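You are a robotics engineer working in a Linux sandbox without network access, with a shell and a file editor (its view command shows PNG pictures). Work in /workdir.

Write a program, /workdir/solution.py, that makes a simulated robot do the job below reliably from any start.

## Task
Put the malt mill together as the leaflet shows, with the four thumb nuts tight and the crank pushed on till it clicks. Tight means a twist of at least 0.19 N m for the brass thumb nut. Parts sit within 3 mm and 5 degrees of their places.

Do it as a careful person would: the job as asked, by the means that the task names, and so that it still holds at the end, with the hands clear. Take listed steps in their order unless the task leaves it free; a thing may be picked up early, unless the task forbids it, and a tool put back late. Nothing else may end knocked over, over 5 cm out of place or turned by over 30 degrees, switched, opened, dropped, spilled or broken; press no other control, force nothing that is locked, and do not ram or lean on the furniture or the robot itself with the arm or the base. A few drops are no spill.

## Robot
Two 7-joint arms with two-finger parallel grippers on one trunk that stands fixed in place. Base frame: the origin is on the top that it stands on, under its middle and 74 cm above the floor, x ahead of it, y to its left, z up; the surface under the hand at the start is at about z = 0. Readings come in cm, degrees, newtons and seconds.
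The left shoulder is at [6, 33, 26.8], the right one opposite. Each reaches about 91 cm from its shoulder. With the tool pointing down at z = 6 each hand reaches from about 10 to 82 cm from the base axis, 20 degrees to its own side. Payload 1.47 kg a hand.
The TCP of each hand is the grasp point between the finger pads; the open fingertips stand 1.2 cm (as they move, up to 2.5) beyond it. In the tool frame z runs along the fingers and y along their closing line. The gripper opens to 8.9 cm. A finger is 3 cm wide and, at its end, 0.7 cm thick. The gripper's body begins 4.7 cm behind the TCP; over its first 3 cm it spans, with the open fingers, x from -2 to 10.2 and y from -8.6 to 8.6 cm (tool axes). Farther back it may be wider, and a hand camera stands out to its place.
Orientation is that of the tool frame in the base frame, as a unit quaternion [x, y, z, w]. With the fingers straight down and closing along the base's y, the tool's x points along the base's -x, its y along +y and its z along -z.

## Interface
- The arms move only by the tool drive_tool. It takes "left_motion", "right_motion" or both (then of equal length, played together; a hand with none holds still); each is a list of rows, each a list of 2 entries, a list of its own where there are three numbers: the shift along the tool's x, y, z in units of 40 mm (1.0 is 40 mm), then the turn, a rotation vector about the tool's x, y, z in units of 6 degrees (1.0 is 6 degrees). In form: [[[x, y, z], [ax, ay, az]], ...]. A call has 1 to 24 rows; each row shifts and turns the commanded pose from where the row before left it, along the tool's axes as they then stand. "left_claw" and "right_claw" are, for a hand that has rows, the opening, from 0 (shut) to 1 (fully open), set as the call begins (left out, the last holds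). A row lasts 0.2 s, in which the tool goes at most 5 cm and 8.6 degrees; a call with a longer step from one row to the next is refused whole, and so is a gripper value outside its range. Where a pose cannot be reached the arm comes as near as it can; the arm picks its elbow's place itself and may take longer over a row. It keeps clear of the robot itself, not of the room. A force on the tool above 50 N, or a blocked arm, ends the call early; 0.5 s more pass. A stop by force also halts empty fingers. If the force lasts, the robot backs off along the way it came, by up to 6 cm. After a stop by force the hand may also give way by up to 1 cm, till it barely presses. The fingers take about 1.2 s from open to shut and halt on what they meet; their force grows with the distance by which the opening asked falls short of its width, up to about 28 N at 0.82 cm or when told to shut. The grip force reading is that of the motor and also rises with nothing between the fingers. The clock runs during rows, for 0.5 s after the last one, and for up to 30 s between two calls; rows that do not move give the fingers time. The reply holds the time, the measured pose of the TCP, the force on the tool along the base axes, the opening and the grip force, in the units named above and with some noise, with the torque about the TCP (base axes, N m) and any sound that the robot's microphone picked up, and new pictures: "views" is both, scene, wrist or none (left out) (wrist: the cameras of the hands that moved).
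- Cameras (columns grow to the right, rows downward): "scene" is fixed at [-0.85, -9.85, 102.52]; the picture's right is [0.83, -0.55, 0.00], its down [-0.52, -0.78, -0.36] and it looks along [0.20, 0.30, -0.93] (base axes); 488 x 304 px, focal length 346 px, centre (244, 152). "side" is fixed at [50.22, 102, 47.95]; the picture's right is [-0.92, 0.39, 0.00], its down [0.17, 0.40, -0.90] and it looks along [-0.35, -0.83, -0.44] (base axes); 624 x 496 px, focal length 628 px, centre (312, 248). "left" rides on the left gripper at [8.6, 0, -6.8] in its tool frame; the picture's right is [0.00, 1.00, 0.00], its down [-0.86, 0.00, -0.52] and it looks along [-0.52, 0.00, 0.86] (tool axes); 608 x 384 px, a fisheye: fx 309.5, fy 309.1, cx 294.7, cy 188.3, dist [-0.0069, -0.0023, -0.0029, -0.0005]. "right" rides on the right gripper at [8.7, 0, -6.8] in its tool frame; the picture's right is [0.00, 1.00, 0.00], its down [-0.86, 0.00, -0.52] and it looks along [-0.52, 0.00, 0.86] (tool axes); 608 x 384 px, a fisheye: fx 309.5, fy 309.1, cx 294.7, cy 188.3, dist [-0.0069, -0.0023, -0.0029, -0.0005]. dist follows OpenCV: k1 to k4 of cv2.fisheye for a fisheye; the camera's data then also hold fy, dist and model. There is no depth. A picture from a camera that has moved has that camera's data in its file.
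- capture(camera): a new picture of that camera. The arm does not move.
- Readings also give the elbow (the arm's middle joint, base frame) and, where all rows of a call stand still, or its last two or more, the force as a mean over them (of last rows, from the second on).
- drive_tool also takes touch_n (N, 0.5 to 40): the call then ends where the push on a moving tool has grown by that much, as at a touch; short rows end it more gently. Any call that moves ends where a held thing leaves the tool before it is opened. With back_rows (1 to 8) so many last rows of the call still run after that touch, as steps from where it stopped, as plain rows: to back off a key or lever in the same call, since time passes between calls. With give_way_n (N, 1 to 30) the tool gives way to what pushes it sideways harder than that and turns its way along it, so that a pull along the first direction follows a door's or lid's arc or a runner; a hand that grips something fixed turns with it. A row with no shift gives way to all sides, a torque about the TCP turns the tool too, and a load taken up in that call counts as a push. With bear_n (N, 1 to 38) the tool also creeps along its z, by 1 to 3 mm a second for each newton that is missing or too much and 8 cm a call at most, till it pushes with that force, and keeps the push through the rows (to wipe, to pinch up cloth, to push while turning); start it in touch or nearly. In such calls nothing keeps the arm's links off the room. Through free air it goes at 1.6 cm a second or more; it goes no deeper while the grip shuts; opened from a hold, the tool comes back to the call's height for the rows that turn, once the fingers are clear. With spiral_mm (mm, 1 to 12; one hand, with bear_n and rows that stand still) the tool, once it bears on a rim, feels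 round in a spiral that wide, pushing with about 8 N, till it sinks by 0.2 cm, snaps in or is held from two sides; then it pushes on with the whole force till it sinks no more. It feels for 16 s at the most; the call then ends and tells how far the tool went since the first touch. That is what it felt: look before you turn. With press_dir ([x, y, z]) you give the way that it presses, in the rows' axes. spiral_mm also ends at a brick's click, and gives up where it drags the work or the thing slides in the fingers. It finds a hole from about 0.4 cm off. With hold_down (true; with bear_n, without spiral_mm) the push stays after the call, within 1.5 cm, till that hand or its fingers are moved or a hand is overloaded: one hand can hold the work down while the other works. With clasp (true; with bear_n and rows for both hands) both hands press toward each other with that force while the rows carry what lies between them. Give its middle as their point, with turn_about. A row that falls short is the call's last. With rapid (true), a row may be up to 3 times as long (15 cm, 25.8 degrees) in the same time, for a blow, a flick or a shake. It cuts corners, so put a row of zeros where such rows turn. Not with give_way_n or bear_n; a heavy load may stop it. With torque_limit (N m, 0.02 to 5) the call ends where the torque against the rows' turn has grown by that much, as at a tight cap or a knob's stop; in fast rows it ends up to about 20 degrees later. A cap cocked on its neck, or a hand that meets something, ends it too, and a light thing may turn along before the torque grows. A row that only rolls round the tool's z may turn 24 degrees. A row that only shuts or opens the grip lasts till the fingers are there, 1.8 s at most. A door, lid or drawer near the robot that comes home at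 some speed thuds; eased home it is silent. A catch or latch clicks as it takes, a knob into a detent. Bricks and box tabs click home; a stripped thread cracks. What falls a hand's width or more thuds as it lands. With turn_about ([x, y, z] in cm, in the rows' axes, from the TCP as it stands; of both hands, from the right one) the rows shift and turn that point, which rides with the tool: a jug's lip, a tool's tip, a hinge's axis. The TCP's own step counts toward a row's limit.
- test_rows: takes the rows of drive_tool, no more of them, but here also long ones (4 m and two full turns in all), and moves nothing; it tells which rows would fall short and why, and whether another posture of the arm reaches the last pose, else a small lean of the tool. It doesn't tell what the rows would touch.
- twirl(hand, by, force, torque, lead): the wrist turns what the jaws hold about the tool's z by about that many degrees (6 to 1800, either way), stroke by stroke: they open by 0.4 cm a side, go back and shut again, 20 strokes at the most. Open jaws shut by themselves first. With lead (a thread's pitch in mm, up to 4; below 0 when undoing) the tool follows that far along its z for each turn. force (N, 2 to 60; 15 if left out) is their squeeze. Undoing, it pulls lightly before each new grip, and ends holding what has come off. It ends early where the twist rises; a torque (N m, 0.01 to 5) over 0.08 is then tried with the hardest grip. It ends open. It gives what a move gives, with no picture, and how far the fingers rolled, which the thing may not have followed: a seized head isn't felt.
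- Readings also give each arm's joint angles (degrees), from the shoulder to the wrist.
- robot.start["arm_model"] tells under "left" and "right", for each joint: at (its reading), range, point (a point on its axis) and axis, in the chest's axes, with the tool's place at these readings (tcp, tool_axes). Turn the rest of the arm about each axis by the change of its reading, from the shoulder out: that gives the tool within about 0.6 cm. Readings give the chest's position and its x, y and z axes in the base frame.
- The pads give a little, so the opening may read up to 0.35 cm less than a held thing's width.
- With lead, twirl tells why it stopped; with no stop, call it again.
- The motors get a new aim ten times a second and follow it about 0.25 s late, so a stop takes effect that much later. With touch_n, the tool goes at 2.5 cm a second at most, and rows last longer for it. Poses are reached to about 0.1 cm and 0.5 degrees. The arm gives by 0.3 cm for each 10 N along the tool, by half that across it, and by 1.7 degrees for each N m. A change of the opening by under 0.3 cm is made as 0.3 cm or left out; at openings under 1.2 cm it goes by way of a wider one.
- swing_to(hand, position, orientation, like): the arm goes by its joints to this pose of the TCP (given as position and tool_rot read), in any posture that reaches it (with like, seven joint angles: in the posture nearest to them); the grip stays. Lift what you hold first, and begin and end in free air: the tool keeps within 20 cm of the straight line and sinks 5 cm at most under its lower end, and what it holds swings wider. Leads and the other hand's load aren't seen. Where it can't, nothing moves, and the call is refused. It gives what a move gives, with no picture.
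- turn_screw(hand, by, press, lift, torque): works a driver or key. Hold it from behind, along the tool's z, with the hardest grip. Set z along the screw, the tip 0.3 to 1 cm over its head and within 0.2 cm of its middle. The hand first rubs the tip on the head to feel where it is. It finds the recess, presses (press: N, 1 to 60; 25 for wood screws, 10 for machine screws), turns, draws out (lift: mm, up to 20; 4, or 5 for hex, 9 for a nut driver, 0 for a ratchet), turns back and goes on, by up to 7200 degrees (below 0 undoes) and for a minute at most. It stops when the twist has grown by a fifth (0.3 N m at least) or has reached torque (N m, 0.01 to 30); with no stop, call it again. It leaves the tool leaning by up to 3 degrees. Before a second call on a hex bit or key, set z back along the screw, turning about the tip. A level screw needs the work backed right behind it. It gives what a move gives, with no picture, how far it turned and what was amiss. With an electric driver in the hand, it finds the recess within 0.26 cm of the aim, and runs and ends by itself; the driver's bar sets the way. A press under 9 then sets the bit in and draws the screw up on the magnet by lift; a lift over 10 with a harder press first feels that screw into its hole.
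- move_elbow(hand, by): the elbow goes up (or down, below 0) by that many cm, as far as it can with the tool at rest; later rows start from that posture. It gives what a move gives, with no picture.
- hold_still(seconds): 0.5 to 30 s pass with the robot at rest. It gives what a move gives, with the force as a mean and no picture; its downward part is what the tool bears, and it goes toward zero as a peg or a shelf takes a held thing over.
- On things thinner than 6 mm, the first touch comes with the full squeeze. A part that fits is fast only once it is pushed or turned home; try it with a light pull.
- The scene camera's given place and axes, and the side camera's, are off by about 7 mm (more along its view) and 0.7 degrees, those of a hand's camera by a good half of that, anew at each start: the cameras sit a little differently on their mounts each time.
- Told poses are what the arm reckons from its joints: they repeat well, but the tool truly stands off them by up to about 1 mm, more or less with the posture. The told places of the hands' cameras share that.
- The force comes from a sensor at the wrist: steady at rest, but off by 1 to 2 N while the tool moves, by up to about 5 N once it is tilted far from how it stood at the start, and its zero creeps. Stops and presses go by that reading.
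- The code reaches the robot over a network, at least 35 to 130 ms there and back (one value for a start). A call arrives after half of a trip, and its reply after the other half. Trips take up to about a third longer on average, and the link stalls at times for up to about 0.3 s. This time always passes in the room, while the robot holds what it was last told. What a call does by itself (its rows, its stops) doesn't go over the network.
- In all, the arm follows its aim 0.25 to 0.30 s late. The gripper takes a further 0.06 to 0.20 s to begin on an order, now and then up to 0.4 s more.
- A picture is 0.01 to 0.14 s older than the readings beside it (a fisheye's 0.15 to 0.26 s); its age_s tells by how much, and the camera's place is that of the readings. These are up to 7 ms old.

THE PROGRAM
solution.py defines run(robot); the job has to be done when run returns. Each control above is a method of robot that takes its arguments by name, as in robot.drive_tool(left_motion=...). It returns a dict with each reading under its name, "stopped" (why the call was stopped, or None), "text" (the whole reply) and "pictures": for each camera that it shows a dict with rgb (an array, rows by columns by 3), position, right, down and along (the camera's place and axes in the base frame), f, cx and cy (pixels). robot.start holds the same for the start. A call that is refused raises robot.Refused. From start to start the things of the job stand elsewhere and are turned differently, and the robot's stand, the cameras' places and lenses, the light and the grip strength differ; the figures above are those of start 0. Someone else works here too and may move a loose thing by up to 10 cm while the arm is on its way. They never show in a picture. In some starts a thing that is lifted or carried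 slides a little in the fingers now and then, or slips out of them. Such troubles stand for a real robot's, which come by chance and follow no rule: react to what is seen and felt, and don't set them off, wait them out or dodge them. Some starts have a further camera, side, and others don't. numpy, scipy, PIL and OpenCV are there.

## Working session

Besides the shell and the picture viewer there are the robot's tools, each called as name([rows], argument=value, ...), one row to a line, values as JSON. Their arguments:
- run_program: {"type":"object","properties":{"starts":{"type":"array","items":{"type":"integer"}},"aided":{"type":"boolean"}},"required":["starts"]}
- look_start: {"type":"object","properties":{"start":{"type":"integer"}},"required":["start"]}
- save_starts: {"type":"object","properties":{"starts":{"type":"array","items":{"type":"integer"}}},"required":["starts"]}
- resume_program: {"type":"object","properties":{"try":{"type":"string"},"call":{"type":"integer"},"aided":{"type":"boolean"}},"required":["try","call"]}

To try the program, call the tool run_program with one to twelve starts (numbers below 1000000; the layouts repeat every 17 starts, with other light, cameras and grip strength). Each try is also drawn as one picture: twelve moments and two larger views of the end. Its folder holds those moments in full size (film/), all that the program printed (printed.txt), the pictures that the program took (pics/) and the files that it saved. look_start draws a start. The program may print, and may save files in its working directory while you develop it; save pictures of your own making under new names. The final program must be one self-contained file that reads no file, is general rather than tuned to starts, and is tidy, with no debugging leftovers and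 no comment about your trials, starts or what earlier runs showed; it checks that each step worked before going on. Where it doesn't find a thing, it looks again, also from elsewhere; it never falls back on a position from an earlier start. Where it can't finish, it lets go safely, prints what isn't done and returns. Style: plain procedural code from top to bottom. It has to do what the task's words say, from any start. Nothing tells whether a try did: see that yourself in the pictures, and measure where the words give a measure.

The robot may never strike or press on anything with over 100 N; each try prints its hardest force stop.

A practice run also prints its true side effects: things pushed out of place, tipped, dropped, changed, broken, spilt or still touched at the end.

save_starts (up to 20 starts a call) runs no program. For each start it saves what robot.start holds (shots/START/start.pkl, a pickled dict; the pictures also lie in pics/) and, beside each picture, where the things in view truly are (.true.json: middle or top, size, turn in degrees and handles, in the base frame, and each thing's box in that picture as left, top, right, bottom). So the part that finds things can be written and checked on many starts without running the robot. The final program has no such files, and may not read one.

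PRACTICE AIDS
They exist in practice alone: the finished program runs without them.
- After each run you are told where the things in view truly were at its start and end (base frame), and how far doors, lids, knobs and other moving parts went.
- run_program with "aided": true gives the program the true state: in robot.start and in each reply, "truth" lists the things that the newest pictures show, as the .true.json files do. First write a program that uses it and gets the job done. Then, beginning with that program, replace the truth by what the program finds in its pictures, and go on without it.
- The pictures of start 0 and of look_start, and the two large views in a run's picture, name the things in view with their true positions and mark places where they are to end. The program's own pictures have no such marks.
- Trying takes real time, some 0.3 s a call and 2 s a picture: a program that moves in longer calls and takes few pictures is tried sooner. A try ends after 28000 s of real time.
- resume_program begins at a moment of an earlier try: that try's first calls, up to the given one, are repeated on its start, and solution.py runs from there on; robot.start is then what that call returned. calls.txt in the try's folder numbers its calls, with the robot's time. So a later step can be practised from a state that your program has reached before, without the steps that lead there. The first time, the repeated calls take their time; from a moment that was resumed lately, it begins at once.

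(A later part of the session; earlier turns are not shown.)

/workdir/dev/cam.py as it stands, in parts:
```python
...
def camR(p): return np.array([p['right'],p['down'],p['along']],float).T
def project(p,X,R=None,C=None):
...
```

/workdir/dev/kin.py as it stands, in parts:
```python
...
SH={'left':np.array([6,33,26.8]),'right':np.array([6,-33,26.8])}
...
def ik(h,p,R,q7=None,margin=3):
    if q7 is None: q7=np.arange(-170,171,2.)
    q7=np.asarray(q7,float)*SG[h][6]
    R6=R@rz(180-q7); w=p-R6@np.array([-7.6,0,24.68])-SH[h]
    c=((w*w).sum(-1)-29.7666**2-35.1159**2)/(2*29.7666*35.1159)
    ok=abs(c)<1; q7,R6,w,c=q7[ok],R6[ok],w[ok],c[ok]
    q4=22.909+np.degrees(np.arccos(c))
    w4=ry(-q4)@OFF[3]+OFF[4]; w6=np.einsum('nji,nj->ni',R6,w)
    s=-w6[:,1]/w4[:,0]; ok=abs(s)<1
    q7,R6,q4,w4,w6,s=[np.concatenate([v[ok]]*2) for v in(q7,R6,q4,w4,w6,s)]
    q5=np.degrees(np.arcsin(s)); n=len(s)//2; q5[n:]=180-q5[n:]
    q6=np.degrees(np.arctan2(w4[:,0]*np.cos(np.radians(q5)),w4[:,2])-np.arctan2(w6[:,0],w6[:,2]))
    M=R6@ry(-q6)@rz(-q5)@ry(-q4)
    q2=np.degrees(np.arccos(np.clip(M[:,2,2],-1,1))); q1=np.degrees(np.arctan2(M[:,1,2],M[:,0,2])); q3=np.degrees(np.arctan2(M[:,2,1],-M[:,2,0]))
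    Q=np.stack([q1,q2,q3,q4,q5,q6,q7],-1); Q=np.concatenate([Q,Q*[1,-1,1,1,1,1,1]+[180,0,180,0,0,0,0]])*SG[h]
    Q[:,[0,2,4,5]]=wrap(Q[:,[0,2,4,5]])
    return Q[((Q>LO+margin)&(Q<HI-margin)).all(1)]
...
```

View /workdir/v/a.png

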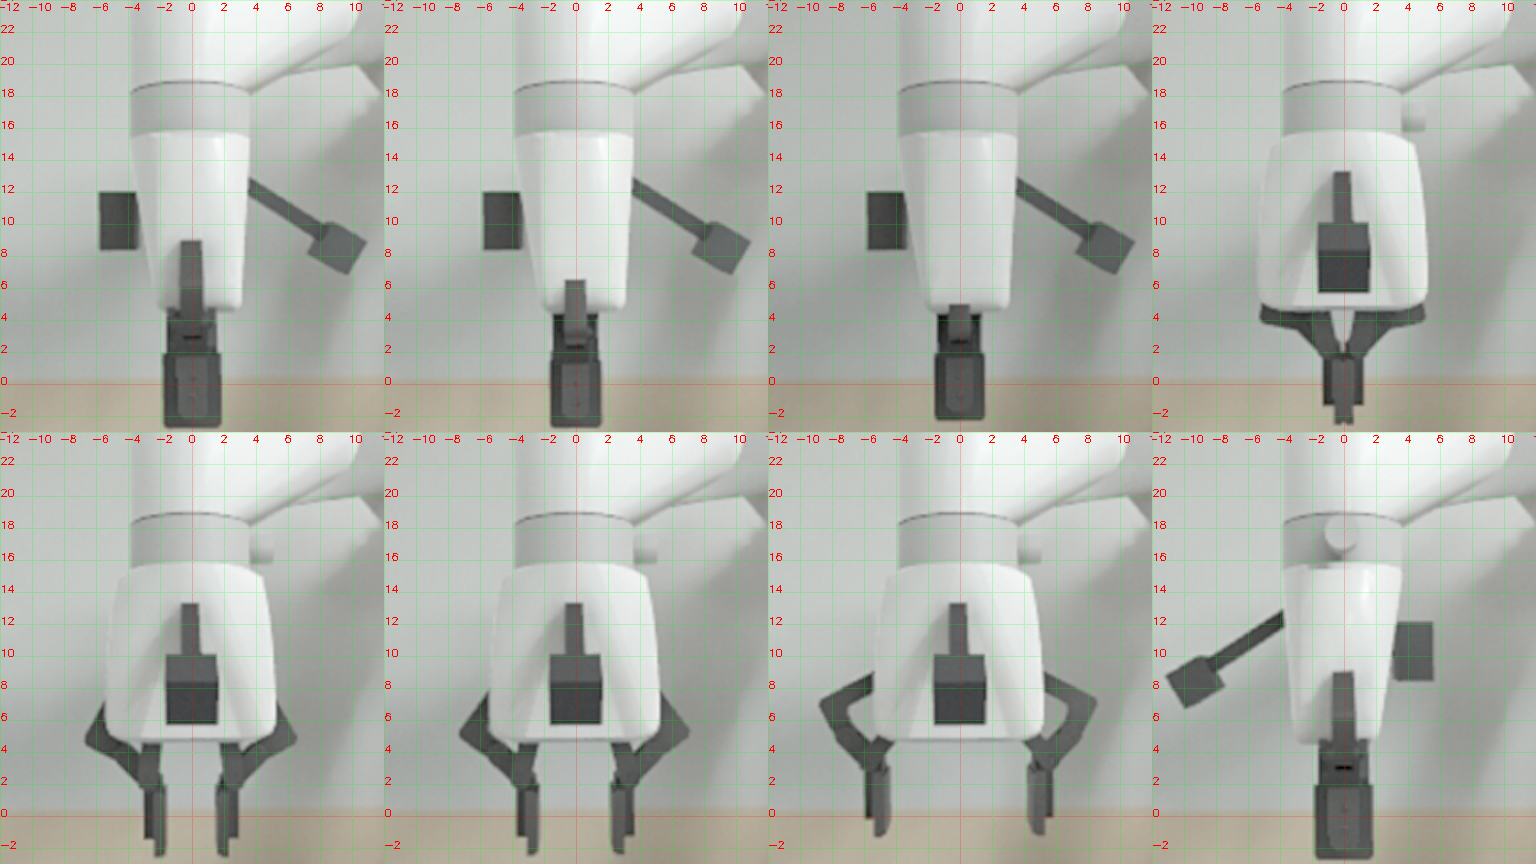

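```bash
cd /workdir
cat > dev/t5.py <<'E'
import sys,pickle; sys.path.insert(0,'dev')
from kin import *; from cam import *
np.set_printoptions(precision=2,suppress=True,linewidth=150)
L=pickle.load(open('runs/005_start0/log.pkl','rb'))
for a,b,c in zip(L,L[1:],L[2:]):
    for h in SH:
        if h in c['pictures'] and 'left_position' not in c:
            Ra,Rb=[Rot.from_quat(x[h+'_tool_rot']).as_matrix() for x in(a,b)]
            p=c['pictures'][h]
            print(h,np.array(b[h+'_position'])-a[h+'_position'],np.degrees(Rot.from_matrix(Rb@Ra.T).as_rotvec()),Rb.T@(p['position']-b[h+'_position']),Rot.from_matrix(Rb.T@camR(p)).as_euler('xyz',degrees=True),b[h+'_contact_force'],b['t']-a['t'])
for s in (0,1,2,3,4,5):
    st=pickle.load(open(f'shots/{s}/start.pkl','rb'))
    for h in SH:
        p=st['pictures'][h]; Rb=np.array(st['chest axes']).T@np.array(st['arm_model'][h]['tool_axes']).T
        print(h,Rb.T@(p['position']-st[h+'_position']),Rot.from_matrix(Rb.T@camR(p)).as_euler('xyz',degrees=True),p['f'],p['fy'],p['cx'],p['cy'],p['dist']*100)
E
python3 dev/t5.py
```

```text
left [0. 0. 0.] [-0.11 -0.23 -0.02] [ 8.75 -0.1  -6.93] [-31.08   0.07  90.06] [0.1, -0.1, 0.4] 1.1
right [-0.01  0.   -0.01] [0. 0. 0.] [ 8.68 -0.06 -6.83] [-31.09  -0.02  89.93] [-0.1, 0.3, 0.1] 1.1000000000000005
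right [-0.01  0.05 -0.01] [-0.    0.11 -0.  ] [ 8.67 -0.06 -6.81] [-31.11  -0.03  89.86] [0.0, 0.0, 0.1] 1.0999999999999996
right [0.01 0.02 0.03] [-0.   -0.11  0.  ] [ 8.66 -0.06 -6.79] [-31.09   0.05  89.91] [-0.1, -0.1, 0.3] 1.0
right [ 0.02 -0.01  0.  ] [0.   0.02 0.16] [ 8.57 -0.03 -6.77] [-31.17  -0.02  89.96] [-5.7, 0.0, 1.7] 1.1000000000000014
right [0.02 0.01 0.01] [0. 0. 0.] [ 8.69 -0.06 -6.79] [-31.12   0.04  89.96] [0.1, -0.1, 0.2] 1.0
right [-0.01 -0.01 -0.01] [0. 0. 0.] [ 8.67 -0.05 -6.79] [-31.06  -0.07  89.92] [0.1, -0.2, 0.2] 1.0999999999999979
right [-0.02  0.01  0.  ] [-0.21 -0.    0.15] [ 8.67 -0.04 -6.78] [-31.04   0.    89.94] [0.1, -0.1, 0.2] 1.0999999999999979
right [-0.01 -0.01 -0.01] [ 0.06 -0.1   0.  ] [ 8.72 -0.02 -6.79] [-31.11   0.05  90.01] [-0.2, -0.1, 0.3] 1.0
right [-0.04 -0.05  0.01] [-0.   -0.    0.09] [ 8.69  0.04 -6.82] [-31.06  -0.01  89.94] [-0.1, -0.1, 0.1] 1.0
right [-0.04  0.03 -0.02] [0.23 0.   0.23] [ 8.67 -0.04 -6.81] [-31.09  -0.02  89.97] [-0.1, -0.3, 0.1] 1.1000000000000014
right [-0.01  0.01  0.03] [0. 0. 0.] [ 8.72  0.02 -6.76] [-31.22   0.05  89.94] [0.2, -0.1, 0.3] 1.1000000000000014
right [ 0.04 -0.03  0.02] [0. 0. 0.] [ 8.68 -0.01 -6.74] [-31.18  -0.02  89.99] [0.0, 0.0, 0.0] 1.0
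left [0.   0.   0.01] [0. 0. 0.] [ 8.8  -0.09 -6.82] [-31.15   0.    89.93] [0.1, 0.2, 0.3] 1.0999999999999943
left [ 0.    0.   -0.01] [ 0.13 -0.09 -0.15] [ 8.86 -0.05 -6.84] [-31.07   0.07  90.05] [0.0, 0.0, 0.3] 1.1000000000000014
left [0.   0.01 0.  ] [0. 0. 0.] [ 8.82 -0.03 -6.86] [-31.1    0.1   89.94] [0.0, 0.0, 0.2] 1.0999999999999943
left [ 0.    0.01 -0.01] [ 0.    0.16 -0.01] [ 8.81  0.15 -6.85] [-31.22  -0.04  89.96] [0.3, 0.1, 0.2] 1.0
left [ 0.   -0.01 -0.03] [0. 0. 0.] [ 8.74  0.11 -6.86] [-31.16   0.05  89.96] [0.2, 0.3, 0.0] 1.0
left [ 8.8  -0.11 -6.87] [-31.1    0.03  89.97] 309.5 309.1 294.7 188.3 [-0.69 -0.23 -0.29 -0.05]
right [ 8.69 -0.05 -6.78] [-31.12   0.02  89.97] 309.5 309.1 294.7 188.3 [-0.69 -0.23 -0.29 -0.05]
left [ 8.53  0.06 -6.8 ] [-31.19   0.04  90.  ] 309.5 309.1 294.7 188.3 [-0.69 -0.23 -0.29 -0.05]
right [ 8.6   0.01 -6.79] [-31.18   0.04  89.98] 309.5 309.1 294.7 188.3 [-0.69 -0.23 -0.29 -0.05]
left [ 8.6   0.13 -6.83] [-31.11  -0.07  90.05] 309.5 309.1 294.7 188.3 [-0.69 -0.23 -0.29 -0.05]
right [ 8.66  0.04 -6.78] [-31.14  -0.07  90.04] 309.5 309.1 294.7 188.3 [-0.69 -0.23 -0.29 -0.05]
left [ 8.79  0.09 -6.87] [-31.    -0.01  89.9 ] 309.5 309.1 294.7 188.3 [-0.69 -0.23 -0.29 -0.05]
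right [ 8.72  0.02 -6.8 ] [-31.02  -0.01  89.9 ] 309.5 309.1 294.7 188.3 [-0.69 -0.23 -0.29 -0.05]
left [ 8.49 -0.07 -6.87] [-31.21  -0.05  89.91] 309.5 309.1 294.7 188.3 [-0.69 -0.23 -0.29 -0.05]
right [ 8.61 -0.01 -6.8 ] [-31.21  -0.03  89.91] 309.5 309.1 294.7 188.3 [-0.69 -0.23 -0.29 -0.05]
left [ 8.66  0.13 -6.9 ] [-31.09  -0.05  89.94] 309.5 309.1 294.7 188.3 [-0.69 -0.23 -0.29 -0.05]
right [ 8.67  0.06 -6.79] [-31.1   -0.05  89.93] 309.5 309.1 294.7 188.3 [-0.69 -0.23 -0.29 -0.05]
```

```bash
mkdir -p /workdir/src; cd /workdir/src; cat > a_geometry.py <<'E'
"""Assemble the malt mill. Lengths are in cm, angles in degrees, poses are 4 x 4 matrices."""
import itertools

import cv2
import numpy as np
from scipy.spatial.transform import Rotation

HANDS = ('left', 'right')
OTHER = {'left': 'right', 'right': 'left'}


class Stuck(Exception):
    """A step that cannot be carried on with as it stands."""


# ---------------------------------------------------------------- poses

def rot(axis, angle):
    """Rotation matrices about the x, y or z axis (0, 1, 2), for one angle or an array of them."""
    angle = np.radians(np.asarray(angle, float))
    j, k = (axis + 1) % 3, (axis + 2) % 3
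    R = np.zeros(angle.shape + (3, 3))
    R[..., axis, axis] = 1
    R[..., j, j] = R[..., k, k] = np.cos(angle)
    R[..., k, j] = np.sin(angle)
    R[..., j, k] = -R[..., k, j]
    return R


def pose(position=(0, 0, 0), R=np.eye(3)):
    T = np.eye(4)
    T[:3, :3], T[:3, 3] = R, position
    return T


def shift(x=0.0, y=0.0, z=0.0):
    return pose((x, y, z))


def turn(axis, angle):
    return pose(R=rot(axis, angle))


def twist(v):
    """The pose that shifts by v[:3] and turns by the rotation vector v[3:]."""
    return pose(v[:3], Rotation.from_rotvec(v[3:], degrees=True).as_matrix())


def untwist(T):
    return np.r_[T[:3, 3], Rotation.from_matrix(T[:3, :3]).as_rotvec(degrees=True)]


def inv(T):
    return pose(-T[:3, :3].T @ T[:3, 3], T[:3, :3].T)


def carry(T, points):
    return np.asarray(points, float) @ T[:3, :3].T + T[:3, 3]


def norm(v):
    return np.linalg.norm(v, axis=-1)


def unit(v):
    return v / (norm(v)[..., None] + 1e-12)


def wrap(angle, period=360):
    return (angle + period / 2) % period - period / 2


def yaw_of(T):
    return np.degrees(np.arctan2(T[1, 0], T[0, 0]))


def apart(A, B):
    """The distance and the angle between two poses."""
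    v = untwist(inv(A) @ B)
    return norm(v[:3]), norm(v[3:])


def between(A, B, share):
    return A @ twist(untwist(inv(A) @ B) * share)


DOWN = turn(1, 180)


# ---------------------------------------------------------------- convex solids and their edges
# A solid is ten planes (outward normal, offset); an edge sample is a point, a direction and a
# radius, which is not zero where the edge is the outline of a round rod.

def solid(planes):
    planes = np.array(planes, float)
    planes /= norm(planes[:, :3])[:, None]
    return np.concatenate([planes, planes])[:10]


def box(xs, ys, zs):
    return solid([[*(sign * np.eye(3)[axis]), sign * span[sign > 0]]
                  for axis, span in enumerate((xs, ys, zs)) for sign in (-1, 1)])


def cross_axes(direction):
    u = unit(np.cross(direction, np.eye(3)[np.argmin(abs(direction))]))
    return u, np.cross(direction, u)


def rod(a, b, radius):
    a, b = np.array(a, float), np.array(b, float)
    along = unit(b - a)
    u, v = cross_axes(along)
    sides = [u * np.cos(t) + v * np.sin(t) for t in np.arange(8) * np.pi / 4]
    return solid([[*-along, -along @ a], [*along, along @ b]] + [[*n, n @ a + 0.96 * radius] for n in sides])


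def moved(T, solids):
    normals = solids[..., :3] @ T[:3, :3].T
    return np.concatenate([normals, (solids[..., 3] + normals @ T[:3, 3])[..., None]], -1)


def distance_to(solids, points):
    """For every point and solid, a lower bound of the distance; negative inside."""
    flat = np.asarray(points, np.float32).reshape(-1, 3)
    planes = solids.astype(np.float32)
    result = flat @ planes[:, 0, :3].T - planes[:, 0, 3]
    for k in range(1, 10):
        np.maximum(result, flat @ planes[:, k, :3].T - planes[:, k, 3], out=result)
    return result.reshape(np.shape(points)[:-1] + (len(solids),))


def hidden(solids, eye, points, slack=0.06):
    """Which points have a solid between them and the eye."""
    height = solids[..., :3] @ eye - solids[..., 3] + slack
    rate = np.einsum('skj,nj->nsk', solids[..., :3], points - eye)
    share = -height / np.where(abs(rate) < 1e-9, 1e-9, rate)
    enter = np.where(rate < 0, share, 0).max(-1)
    leave = np.where(rate >= 0, share, 1).min(-1)
    return (enter < np.minimum(leave, 1)).any(-1)


def line(a, b, radius=0.0, step=0.3):
    a, b = np.array(a, float), np.array(b, float)
    count = max(1, int(norm(b - a) / step))
    points = a + np.outer((np.arange(count) + 0.5) / count, b - a)
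    return np.c_[points, np.tile([*unit(b - a), radius], (count, 1))]


def barrel(a, b, radius, step=0.3):
    return np.concatenate([line(a, b, radius, step), line(a, b, -radius, step)])


def ring(centre, axis, radius, count=16):
    u, v = cross_axes(np.eye(3)[axis])
    t = (np.arange(count)[:, None] + 0.5) * 2 * np.pi / count
    return np.c_[centre + radius * (u * np.cos(t) + v * np.sin(t)), v * np.cos(t) - u * np.sin(t), np.zeros(count)]


def rectangle(xs, ys, z, step=0.3):
    corners = [(xs[0], ys[0], z), (xs[1], ys[0], z), (xs[1], ys[1], z), (xs[0], ys[1], z)]
    return np.concatenate([line(corners[k - 1], corners[k], step=step) for k in range(4)])


def box_edges(xs, ys, zs, step=0.3):
    return np.concatenate([rectangle(xs, ys, z, step) for z in zs]
                          + [line((x, y, zs[0]), (x, y, zs[1]), step=step) for x in xs for y in ys])


def both(half, middle=0.0):
    return middle - half, middle + half


E
cat > c_arm.py <<'E'
# ---------------------------------------------------------------- the arms

SHOULDER = {'left': np.array([6, 33, 26.8]), 'right': np.array([6, -33, 26.8])}
JOINT_SIGN = {'left': np.array([-1.0, 1, -1, 1, -1, 1, -1]), 'right': np.ones(7)}
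JOINT_OFFSET = np.array([[0, 0, 0], [0, 0, 0], [0, 0, 0], [5.25, 0, 29.3], [-7.75, 0, 34.25], [0, 0, 0], [-7.6, 0, 0]])
JOINT_LOW = np.array([-175.0, -116, -175, -3, -175, -95, -175])
JOINT_HIGH = np.array([175.0, 118, 175, 181, 175, 178, 175])
TOOL_LENGTH = 24.68
FULL_GAP = 8.88
PARK = {'left': np.array([-135.0, -10, 60, 105, 8, 85, 0]), 'right': np.array([15.0, -15, 0, 115, 0, 80, 0])}

# Balls that cover the right arm (the left one is its mirror image): link, x, y, z, radius.
ARM_BALLS = np.array(
    [[0, 0, 0, z, 4.9] for z in (-24, -20.5, -17, -13.5, -10, -6)]
    + [[0, 0, -0.5, 0, 5.4], [1, 0, 3.5, 0, 5.2], [1, 0, 7.5, 0, 5.5], [1, 0, 7.5, 5.5, 5.2], [1, 0, 7.5, 11, 5.4],
       [1, 0, 3.5, 11, 5], [1, 0, 0, 11, 5], [1, 0, 0, 16, 4.8], [2, 0.5, 0, 21, 4.8], [2, 3, 0, 26, 4.8],
       [2, 5.25, 0.5, 29.3, 5], [3, 0, -4, 0, 4.8], [3, 0, -7, 0, 5], [3, -4, -7, 4.5, 4.6], [3, -7.75, -7, 9, 5],
       [3, -7.75, -3, 9, 4.6], [3, -7.75, 0, 9, 4.8], [3, -7.75, 0, 14, 4.6], [3, -7.75, 0, 19, 4.4],
       [4, 0, -3, -12, 3.8], [4, 0, -6.5, -7, 3.5], [4, 0, -6, 0, 4.4], [5, 0, -2, 0, 4], [5, 0, 2.5, 0, 4.4],
       [5, -4, 1, 0, 4.2], [5, -7.6, 0, -1, 4.6], [5, -7.6, 0, 3.5, 4.2]])
TRUNK = slice(0, 14)
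WRIST = slice(25, None)


def forward(hand, q):
    """The origins and axes of the seven links and of the tool, for one posture or many."""
    q = np.asarray(q, float) * JOINT_SIGN[hand]
    R = np.broadcast_to(np.eye(3), q.shape[:-1] + (3, 3))
    p = np.broadcast_to(SHOULDER[hand], q.shape[:-1] + (3,))
    origins, axes = [], []
    for joint in range(7):
        p = p + R @ JOINT_OFFSET[joint]
        R = R @ rot(2 - joint % 2, q[..., joint])
        origins.append(p)
        axes.append(R)
    return np.stack(origins + [p + R[..., 2] * TOOL_LENGTH], -2), np.stack(axes + [R @ rot(2, 180)], -3)


def tool_at(hand, q):
    origins, axes = forward(hand, q)
    return pose(origins[7], axes[7])


def joint_room(q):
    return np.minimum(q - JOINT_LOW, JOINT_HIGH - q).min(-1)


def inverse(hand, T):
    """Postures that reach a tool pose, in closed form for a sweep of wrist rolls."""
    q7 = np.arange(-165.0, 166, 2)
    R6 = T[:3, :3] @ rot(2, 180 - q7)
    wrist = T[:3, 3] - R6 @ (JOINT_OFFSET[6] + (0, 0, TOOL_LENGTH)) - SHOULDER[hand]
    upper, fore = JOINT_OFFSET[3], JOINT_OFFSET[4]
    cosine = (norm(wrist) ** 2 - upper @ upper - fore @ fore) / (2 * norm(upper) * norm(fore))
    q4 = np.degrees(np.arctan2(upper[0], upper[2]) - np.arctan2(fore[0], fore[2]) + np.arccos(cosine.clip(-1, 1)))
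    in_4, in_6 = rot(1, -q4) @ upper + fore, np.einsum('nji,nj->ni', R6, wrist)
    sine = -in_6[:, 1] / in_4[:, 0]
    real = (abs(cosine) < 0.97) & (abs(sine) < 1)
    q7, R6, q4, in_4, in_6, sine = [np.concatenate([v[real]] * 2) for v in (q7, R6, q4, in_4, in_6, sine)]
    q5 = np.arcsin(sine)
    q5[real.sum():] = np.pi - q5[real.sum():]
    q6 = np.degrees(np.arctan2(in_4[:, 0] * np.cos(q5), in_4[:, 2]) - np.arctan2(in_6[:, 0], in_6[:, 2]))
    q5 = np.degrees(q5)
    R3 = R6 @ rot(1, -q6) @ rot(2, -q5) @ rot(1, -q4)
    shoulder = np.degrees([np.arctan2(R3[:, 1, 2], R3[:, 0, 2]), np.arccos(R3[:, 2, 2].clip(-1, 1)),
                           np.arctan2(R3[:, 2, 1], -R3[:, 2, 0])])
    Q = np.stack([*shoulder, q4, q5, q6, q7], -1)
    Q = wrap(np.concatenate([Q, Q * (1, -1, 1, 1, 1, 1, 1) + (180, 0, 180, 0, 0, 0, 0)]) * JOINT_SIGN[hand])
    return Q[joint_room(Q) > 6]


def follow(hand, q, goal):
    """The postures that the arm passes through on a straight move, or None if it cannot make it."""
    start = tool_at(hand, q)
    length, angle = apart(start, goal)
    count = int(max(length, angle / 4)) + 1
    path = [np.array(q, float)]
    for share in np.arange(1, count + 1) / count:
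        aim, q = between(start, goal, share), path[-1]
        for _ in range(2):
            origins, axes = forward(hand, q)
            spin = axes[np.arange(7), :, 2 - np.arange(7) % 2] * JOINT_SIGN[hand][:, None]
            J = np.c_[np.cross(spin, origins[7] - origins[:7]) / 100, spin].T
            error = np.r_[(aim[:3, 3] - origins[7]) / 100, Rotation.from_matrix(aim[:3, :3] @ axes[7].T).as_rotvec()]
            q = q + np.degrees(J.T @ np.linalg.solve(J @ J.T + 1e-5 * np.eye(6), error))
        if joint_room(q) < min(3, joint_room(path[0])) or abs(q - path[-1]).max() > 12:
            return None
        path.append(q)
    return np.array(path) if apart(tool_at(hand, path[-1]), goal)[0] < 0.2 else None


def fingertip(gap):
    """How far the fingertips stand beyond the TCP."""
    return np.sqrt(5.5 ** 2 - (gap / 2 - 0.9) ** 2) - 3.0


def gripper_balls(gap):
    """Balls (x, y, z, radius) that cover the gripper, in the tool frame."""
    g, tip = gap / 2, fingertip(gap)
    finger = ([[x, g + 0.35, tip - 0.35, 0.35] for x in (-1.2, -0.4, 0.4, 1.2)]
              + [[x, g + 0.62, tip - back, 0.62] for x in (-0.9, 0, 0.9) for back in (1.6, 2.6, 3.6)]
              + [[x, g + 0.9, tip - 4.7, 1.0] for x in (-0.6, 0.6)]
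              + [[0, g + 2.5, tip - 5.9, 0.9], [0, g + 3.9, tip - 7.1, 0.9]])
    flank = [[-1.1, 4.2, -5.8, 1.2], [1.9, 4.2, -5.8, 1.2], [0.3, 2.8, -7.3, 2.8], [0.3, 2.8, -10, 3], [0, 1.8, -13, 3.7],
             [-4.3, 1.2, -10.2, 2.3], [0, 3.9, -16.5, 1.3]]
    side = np.array(finger + flank)
    return np.concatenate([side, side * (1, -1, 1, 1),
                           [[0.3, 0, -7.3, 2.8], [0, 0, -17, 4.0], [8.9, 0, -8.4, 2.1], [5.5, 0, -11.2, 1.2]]])


def robot_balls(hand, Q, tool_balls):
    """The centres (posture, ball, xyz) and the radii of the balls of an arm and its tool."""
    origins, axes = forward(hand, np.atleast_2d(Q))
    link = np.r_[ARM_BALLS[:, 0].astype(int), np.full(len(tool_balls), 7)]
    balls = np.concatenate([ARM_BALLS[:, 1:] * (1, JOINT_SIGN[hand][0], 1, 1), tool_balls])
    return origins[:, link] + np.einsum('nbij,bj->nbi', axes[:, link], balls[:, :3]), balls[:, 3]


def ball_gap(a, radii_a, b, radii_b):
    """The least gap between two sets of balls, for each posture."""
    square = (a * a).sum(-1)[..., None] + (b * b).sum(-1)[..., None, :] - 2 * a @ np.swapaxes(b, -1, -2)
    return (np.sqrt(np.maximum(square, 0)) - radii_a[:, None] - radii_b).min((-1, -2))


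E
cd ..; cat > dev/t6.py <<'E'
import sys; sys.path.insert(0,'dev')
from cam import *
# mast check: draw candidate lines
ims=[]
for s,c in ((4,'side'),(9,'side'),(17,'scene'),(25,'scene'),(0,'side'),(7,'side')):
    st=pickle.load(open(f'shots/{s}/start.pkl','rb')); p=st['pictures'][c]
    S=700/p['rgb'].shape[1]
    im=cv2.resize(p['rgb'][...,::-1],None,fx=S,fy=S); im=(255*(im/255.)**0.6).astype(np.uint8)
    def L(a,b,col=(0,0,255)):
        X=np.linspace(a,b,40); uv=project(p,X)*S; cv2.polylines(im,[uv.astype(np.int32)],False,col,1)
    t=np.linspace(0,6.3,30)
    for z in (0,4.2):
        cv2.polylines(im,[(project(p,np.c_[4.4*np.cos(t),4.4*np.sin(t),0*t+z])*S).astype(np.int32)],False,(0,255,0),1)
    for z in (8.5,10.5):
        c4=[(5.7,2.5,z),(5.7,-2.5,z),(-10,-2.5,z),(-10,2.5,z)]
        for k in range(4): L(c4[k-1],c4[k],(0,255,255))
    L((0,0,10),(-27,-2,108))
    o=np.zeros((560,700,3),np.uint8); o[:min(560,len(im))]=im[:560]; ims.append(o)
cv2.imwrite('v/a.png',np.vstack([np.hstack(ims[i:i+3]) for i in (0,3)]))
E
python3 dev/t6.py
```

```text
(no output)
```

View /workdir/v/a.png

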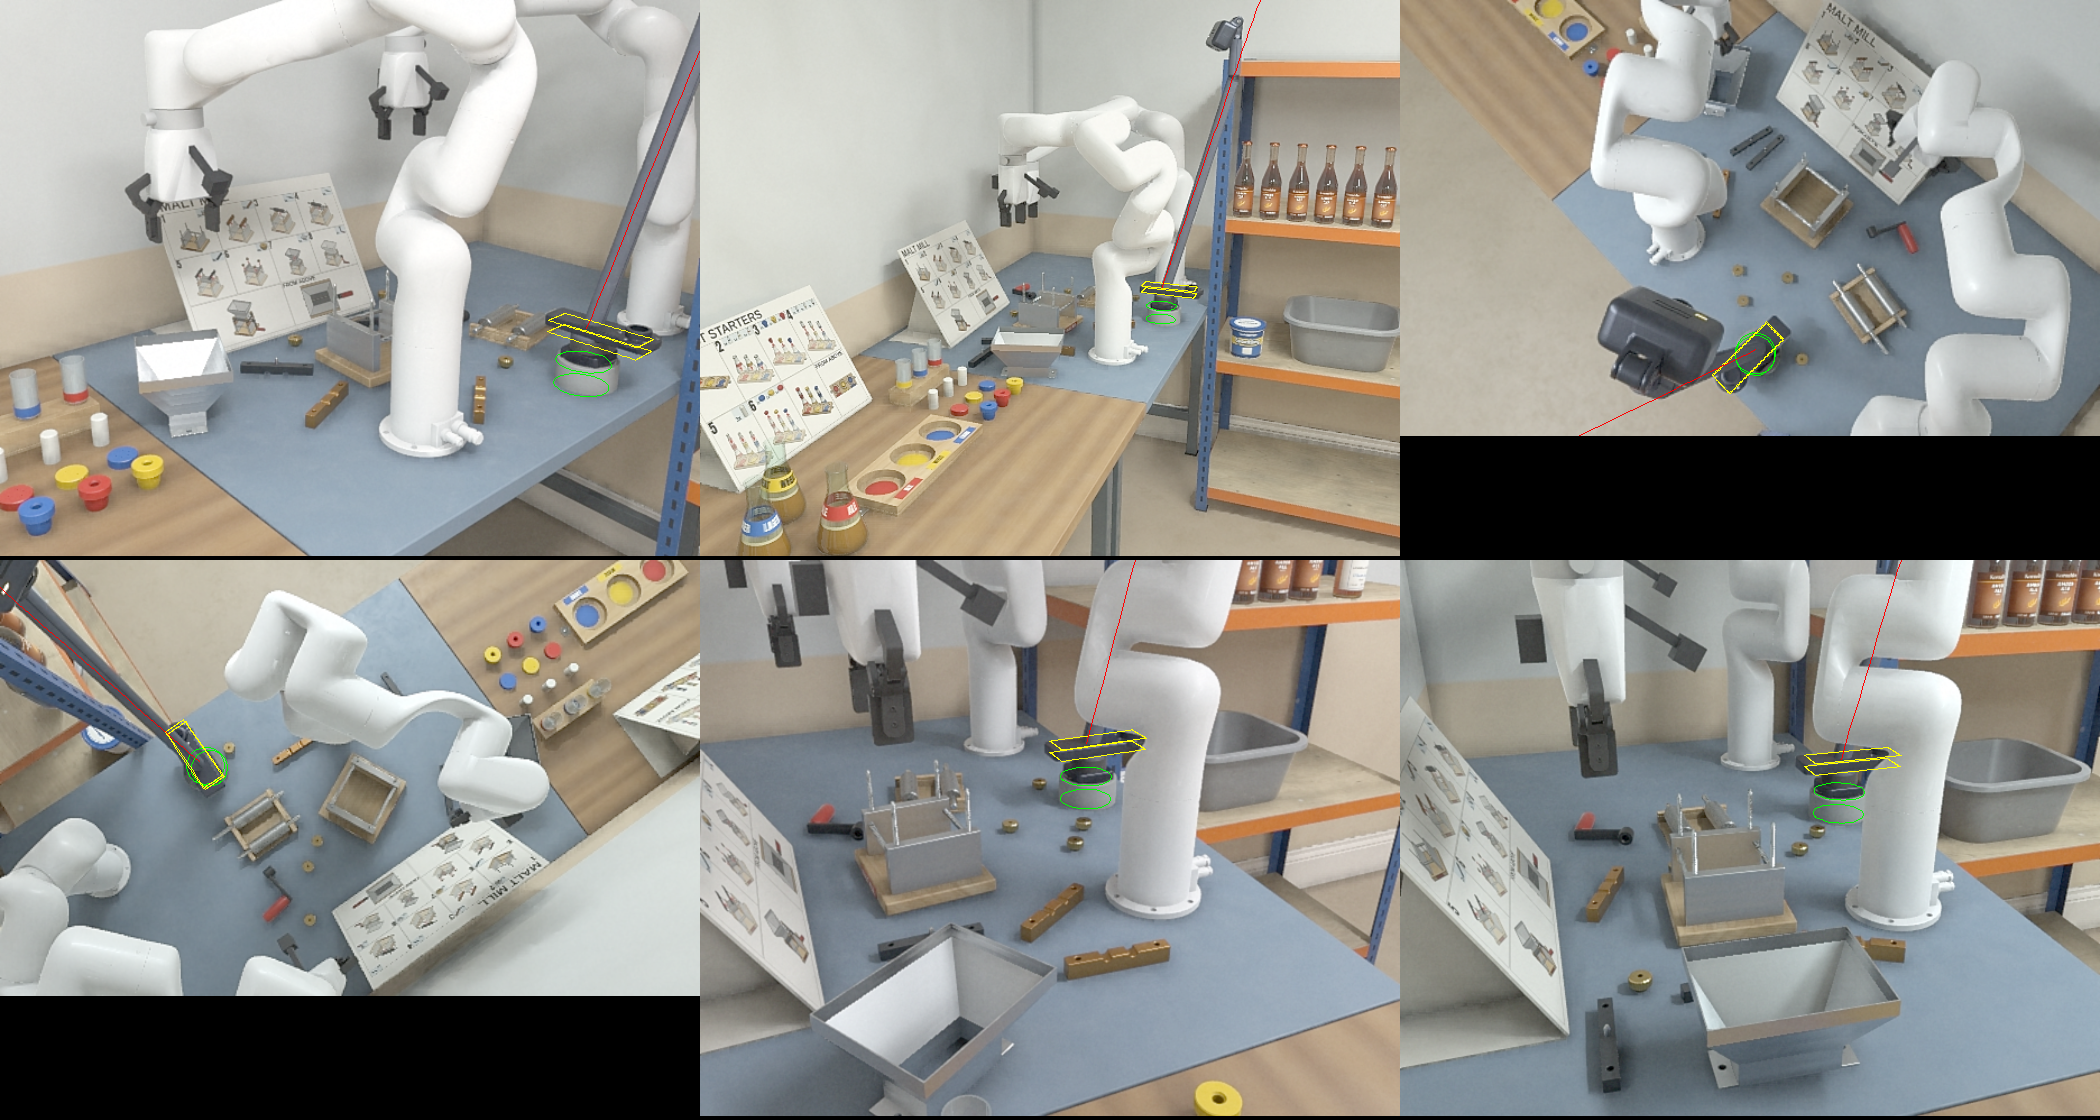

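```bash
cd /workdir/src; cat > b_parts.py <<'E'
# ---------------------------------------------------------------- the parts

def shape(solids, edges):
    return {'solids': np.array(solids), 'edges': np.concatenate(edges)}

SHAPES = {
 'frame': shape([box(both(8.5), both(7.5), (0, 1.8))] + [box(both(0.6, x), both(6.2), (1.8, 8.2)) for x in (-6, 6)]
                + [rod((x, y, 8), (x, y, 14.6), 0.3) for x in (-6, 6) for y in (-5, 5)] + [rod((-6, y, 6.5), (6, y, 6.5), 0.3) for y in (-5, 5)], [box_edges(both(8.5), both(7.5), (0, 1.8))]),
 'block': shape([box(both(0.8), both(6.2), (0, 2.2))], [box_edges(both(0.8), both(6.2), (0, 2.2))]),
 'bar': shape([box(both(0.8), both(6.2), (0, 2.8))], [box_edges(both(0.8), both(6.2), (0, 2.2))]),
 'nut': shape([rod((0, 0, 0), (0, 0, 1.7), 1.3)], [ring((0, 0, 1.7), 2, 1.3)]),
 'hopper': shape([box(both(8.5), both(6.4), (0, 10))], [ring((0, 0, 1.7), 2, 1.3)]),
 'cradle': shape([box(both(11), both(6), (0, 3.7))], [ring((0, 0, 1.7), 2, 1.3)]),
 'crank': shape([box(both(4.9), both(4.6), (0, 2.4))], [ring((0, 0, 1.7), 2, 1.3)]),
 'leaflet': shape([solid([[1, 0, 0, 21], [-1, 0, 0, 21], [0, 1, 0, 9.7], [0, 0, -1, 0], [0, -26.5, 19.3, 26.5 * 9.7]])], [ring((0, 0, 1.7), 2, 1.3)]),
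}

ROOM = np.array([box((-99, 99), (-99, -52), (0, 200)), box((64, 99), (-99, 199), (0, 200)), box((-99, -9), (-99, -5), (0, 200)),
                 rod((0, 0, 0), (0, 0, 4.3), 4.8), rod((0, 0, 4), (0, 0, 8.5), 3.9), box((-11, 6.2), both(2.6), (8, 10.8)),
                 rod((0, 0, 10), (-27, -2, 108), 1.9)]
                + [rod((6, y, 0), (6, y, 1.1), 6.5) for y in (-33, 33)] + [box((-4.5, 2), both(2.5, y), (0, 6)) for y in (-33, 33)])


E
cat > d_motion.py <<'E'
# ---------------------------------------------------------------- readings and free space

def call(job, control, **arguments):
    """Use one of the robot's controls and keep its readings."""
    reply = getattr(job['robot'], control)(**arguments)
    if 'left_position' in reply:
        job['now'] = reply
    return reply


def tool(job, hand):
    now = job['now']
    return pose(now[hand + '_position'], Rotation.from_quat(now[hand + '_tool_rot']).as_matrix())


def joints(job, hand):
    return np.array(job['now'][hand + '_joint angles'])


def gap_of(job, hand):
    return job['now'][hand + '_finger_gap']


def force_on(job, hand):
    return np.array(job['now'][hand + '_contact_force'])


def solids_of(part):
    return moved(part['pose'], SHAPES[part['kind']]['solids'])


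def obstacles(job, but=()):
    """The solids of the room and of all parts that are not in a hand."""
    return np.concatenate([job['room']] + [solids_of(part) for part in job['parts']
                                           if not part.get('hand') and not any(part is other for other in but)])


def held_by(job, hand):
    return next((part for part in job['parts'] if part.get('hand') == hand), None)


def load_balls(kind, in_hand):
    balls = SHAPES[kind]['balls']
    return np.c_[carry(in_hand, balls[:, :3]), balls[:, 3]]


def tool_balls(job, hand):
    """The balls of a gripper as it stands and of what it holds."""
    balls, part = gripper_balls(gap_of(job, hand)), held_by(job, hand)
    return np.concatenate([balls, load_balls(part['kind'], part['in hand'])]) if part else balls


def room_around(solids, centres, radii):
    """The least distance of balls from the solids and the table, for each posture."""
    distance = np.minimum(distance_to(solids, centres).min(-1), centres[..., 2] + 0.3)
    return (distance - radii).min(-1)


def arm_room(job, hand, Q, balls, other_q=None):
    """How far an arm's links keep from the room, and the arm with its tool from the robot."""
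    other = OTHER[hand]
    centres, radii = robot_balls(hand, Q, balls)
    others, other_radii = robot_balls(other, joints(job, other) if other_q is None else other_q, tool_balls(job, other))
    links = slice(6, len(ARM_BALLS))
    return np.min([room_around(obstacles(job), centres[:, links], radii[links]),
                   ball_gap(centres[:, 6:], radii[6:], others, other_radii) - 0.5,
                   ball_gap(centres[:, WRIST], radii[WRIST], centres[:, TRUNK], radii[TRUNK])], 0)


def awkwardness(hand, Q):
    """A cost that prefers a high elbow, a straight wrist and joints far from their limits."""
    origins, _ = forward(hand, Q)
    return (0.5 * (56 - origins[:, 3, 2]) + 0.03 * abs(wrap(Q[:, 4], 180)) + 0.1 * np.maximum(abs(Q[:, 4]) - 90, 0)
            + 0.4 * np.maximum(25 - joint_room(Q), 0) + 0.3 * np.maximum(50 - Q[:, 3], 0) + 0.2 * np.maximum(15 - abs(Q[:, 5]), 0))


def best_posture(job, hand, poses, balls, other_q=None, need=1.0):
    """The posture at the first pose from which the arm passes best through the others, and its cost."""
    Q = inverse(hand, poses[0])
    if not len(Q):
        return None, np.inf
    room = arm_room(job, hand, Q, balls, other_q)
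    cost = awkwardness(hand, Q) + 0.015 * abs(Q - joints(job, hand)).sum(1) + 2 * np.maximum(4 - room, 0)
    cost[room < need] = np.inf
    for _ in range(6):
        k = np.argmin(cost)
        if np.isinf(cost[k]):
            break
        path = Q[k][None]
        for goal in poses[1:]:
            leg = follow(hand, path[-1], goal)
            if leg is None:
                break
            path = np.concatenate([path, leg[1:]])
        else:
            least = arm_room(job, hand, path, balls, other_q).min()
            if least >= need:
                return Q[k], cost[k] + awkwardness(hand, path[-1:])[0] + 2 * max(4 - least, 0)
        cost[abs(Q - Q[k]).max(1) < 25] = np.inf
    return None, np.inf


# ---------------------------------------------------------------- moving

def find_path(job, hand, goal):
    """Postures between which the arm can swing to the goal without touching anything."""
    start, balls, solids = joints(job, hand), tool_balls(job, hand), obstacles(job)
    ends = np.array([start, goal])

    def rooms(Q):
        centres, radii = robot_balls(hand, Q, balls)
        return np.array([room_around(solids, centres[:, len(ARM_BALLS):], radii[len(ARM_BALLS):]), arm_room(job, hand, Q, balls)])

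    at_ends = rooms(ends)
    at_ends = at_ends - 0.25 * abs(at_ends) - 0.05

    def free(a, b):
        Q = np.linspace(a, b, int(abs(b - a).max() / 2) + 2)
        need = (at_ends[:, None] + 0.05 * norm(Q[:, None] - ends)).min(-1).clip(None, [[3.0], [2.0]])
        return all((rooms(Q[some]) >= need[:, some]).all() for some in (slice(1, None, 6), slice(None)))

    if free(start, goal):
        return [goal]
    for rise in (6, 12, 20):
        lifted = [follow(hand, q, shift(z=rise) @ tool_at(hand, q)) for q in ends]
        a, b = [q if path is None else path[-1] for q, path in zip(ends, lifted)]
        for path in ([start, a, goal], [start, b, goal], [start, a, b, goal]):
            if all(free(*leg) for leg in zip(path, path[1:])):
                return path[1:]
    trees, random = [[[start]], [[goal]]], np.random.default_rng(0)
    for attempt in range(1500):
        sample = start + (goal - start) * random.random(7) + random.normal(0, 15 + attempt / 15, 7)
        if joint_room(sample) < 10 or tool_at(hand, sample)[2, 2] > -0.4:
            continue
        grown = []
        for tree in trees:
            branch = min(tree, key=lambda path: norm(path[-1] - sample))
            for q in (sample, branch[-1] + 25 * unit(sample - branch[-1])):
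                if joint_room(q) > 5 and free(branch[-1], q):
                    tree.append(branch + [q])
                    grown += [tree[-1]] if q is sample else []
                    break
        if len(grown) == 2:
            rest, path = grown[0] + grown[1][-2::-1], []
            while len(rest) > 1:
                rest = rest[next(k for k in range(len(rest) - 1, 0, -1) if k == 1 or free(rest[0], rest[k])):]
                path.append(rest[0])
            return path
    raise Stuck(f'no free way for the {hand} arm')


def swing(job, hand, goal):
    """Go straight through joint space, in pieces in which the tool keeps near a straight line."""
    start = joints(job, hand)
    track = forward(hand, np.linspace(start, goal, 12))[0][:, 7]
    bulge = norm(track - np.linspace(track[0], track[-1], 12)).max()
    if bulge > 12 or track[:, 2].min() < track[[0, -1], 2].min() - 3:
        return swing(job, hand, (start + goal) / 2) and swing(job, hand, goal)
    T = tool_at(hand, goal)
    try:
        reply = call(job, 'swing_to', hand=hand, position=T[:3, 3].tolist(),
                     orientation=Rotation.from_matrix(T[:3, :3]).as_quat().tolist(), like=goal.tolist())
    except job['robot'].Refused as refusal:
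        raise Stuck(f'the {hand} arm cannot swing there: {refusal}')
    job['aim'][hand] = tool(job, hand) if reply['stopped'] else T
    return not reply['stopped']


def travel(job, hand, goal):
    for q in find_path(job, hand, goal):
        if not swing(job, hand, q):
            raise Stuck(f"the {hand} arm was stopped on its way: {job['now']['stopped']}")


def drive(job, hand, rows, **options):
    """Play rows of (shift in cm, turn in degrees) and keep track of the commanded pose."""
    reply = call(job, 'drive_tool', **{hand + '_motion': [[(v[:3] / 4).tolist(), (v[3:] / 6).tolist()] for v in rows]}, **options)
    for v in rows:
        job['aim'][hand] = job['aim'][hand] @ twist(v)
    if reply['stopped']:
        job['aim'][hand] = tool(job, hand)
    return reply


def glide(job, hand, goal, step=2.0, **options):
    """Move the tool along a straight line; tells whether it got there without being stopped."""
    start = job['aim'][hand]
    length, angle = apart(start, goal)
    count = int(max(length / step, angle / 6)) + 1
    poses = [between(start, goal, k / count) for k in range(count + 1)]
    rows = [untwist(inv(a) @ b) for a, b in zip(poses, poses[1:])]
    return not any(drive(job, hand, rows[k:k + 24], **options)['stopped'] for k in range(0, count, 24))


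def set_gap(job, hand, gap):
    drive(job, hand, [np.zeros(6)], **{hand + '_claw': float(np.clip(gap / FULL_GAP, 0, 1))})
    return gap_of(job, hand)


def park(job, hand):
    if abs(joints(job, hand) - PARK[hand]).max() > 12:
        travel(job, hand, PARK[hand])


def go_to(job, hand, T):
    """Bring the tool to a pose in free air."""
    balls = tool_balls(job, hand)
    if room_around(obstacles(job), carry(T, balls[:, :3]), balls[:, 3]) < 0.5:
        raise Stuck('no room for the hand there')
    q, _ = best_posture(job, hand, [T], balls)
    if q is None:
        raise Stuck(f'out of reach of the {hand} arm')
    travel(job, hand, q)


E
cat > ../dev/dbg.py <<'E'
import pickle, time, sys, traceback
np.set_printoptions(precision=2, suppress=True, linewidth=160)
LOG=[]
_call=call
def call(job, control, **a):
    r=_call(job, control, **a)
    LOG.append(dict(control=control,args=a,reply=r,now=job['now']))
    if r.get('stopped'): print('   #%d STOP'%len(LOG),r['stopped'][:150])
    for l in r['text'].split('\n'):
        if not l.startswith(('left_','right_','t:','chest','taken','left joints','right joints','stopped')) and control!='capture': print('   #%d text:'%len(LOG),l[:400])
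    return r
def truth_parts(start):
    out=[]
    for t in start['truth']:
        for key,kind,dy in (('frame','frame',0),('block','block',0),('bearing bar','bar',0),('nut','nut',0),('hopper','hopper',0),('idler','cradle',-90),('crank','crank',0),('leaflet','leaflet',0)):
            if key in t['name']:
                T=shift(*t['centre'][:2])@turn(2,t['yaw']+dy)
                if kind=='cradle': T=shift(-3.5)@T
                out.append(dict(kind=kind,pose=T))
    return out
def dump():
    pickle.dump(LOG,open('log.pkl','wb'))
E
cat > ../dev/mk.sh <<'E'
#!/bin/bash
# mk.sh extra.py... -> solution.py = src/*.py + extras
cd /workdir; cat src/*.py "$@" > solution.py; python3 -c "import ast;ast.parse(open('solution.py').read())"
E
chmod +x ../dev/mk.sh
cat > ../dev/x1.py <<'E'
CAM=shift(8.65,0,-6.8)@turn(1,-31.1)@turn(2,90)
def view(job,h,target,az,tilt,dist,side=0):
    T=shift(*target)@turn(2,az)@turn(1,tilt)@turn(0,side)@DOWN
    T=T@shift(*-carry(CAM,(0,-0.15*dist,dist)))
    try: go_to(job,h,T)
    except Stuck as e: print('skip',h,target,az,tilt,e); return
    call(job,'hold_still',seconds=0.5); call(job,'capture',camera=h); print(len(LOG),h,target,az,tilt,dist,joints(job,h),job['now']['t'])
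def run(robot):
    job=dict(robot=robot,now=robot.start,aim={},room=np.concatenate([ROOM,[box((10,99),(64,199),(0,10.5))]]),parts=truth_parts(robot.start))
    try:
        park(job,'left')
        F=(33.3,16.6,6)
        for az,tilt,d in((0,10,30),(45,0,26),(94,0,26),(140,10,26),(184,20,28),(-86,0,26),(-40,-10,26),(94,-35,26),(4,-30,26),(184,-10,34)): view(job,'right',F,az,tilt,d)
        for az,tilt,d in((0,10,20),(80,0,22),(170,10,20),(-100,10,22),(-10,-25,18)): view(job,'right',(25.5,-11,2),az,tilt,d)
        for az,tilt,d in((-25,20,15),(65,0,16),(155,10,15),(-115,10,15),(-30,-25,16)): view(job,'right',(41.3,-3.8,1),az,tilt,d)
        for az,tilt,d in((0,10,14),(100,10,14),(150,-40,13),(90,-50,14)): view(job,'right',(17,7.4,1),az,tilt,d)
        park(job,'right')
        for az,tilt,d in((0,10,30),(-45,0,26),(-86,0,26),(-140,10,26),(184,20,28),(94,0,26),(-86,-35,26)): view(job,'left',F,az,tilt,d)
        for az,tilt,d in((0,20,16),(180,10,16),(-90,10,17),(90,10,18),(0,-20,18),(-90,-35,19)): view(job,'left',(36,36,1),az,tilt,d)
        for az,tilt,d in((120,15,16),(180,10,16),(-150,10,17),(120,-30,17),(-90,10,18)): view(job,'left',(21,39,1),az,tilt,d)
        for az,tilt,d in((32,15,26),(122,15,26),(212,15,26),(-58,15,26),(32,-35,24),(75,-30,24),(122,-35,24),(-10,-25,24)): view(job,'left',(40.4,54.5,4),az,tilt,d)
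        park(job,'left')
    finally: dump()
E
cd ..; dev/mk.sh dev/dbg.py dev/x1.py
```

```text
(no output)
```

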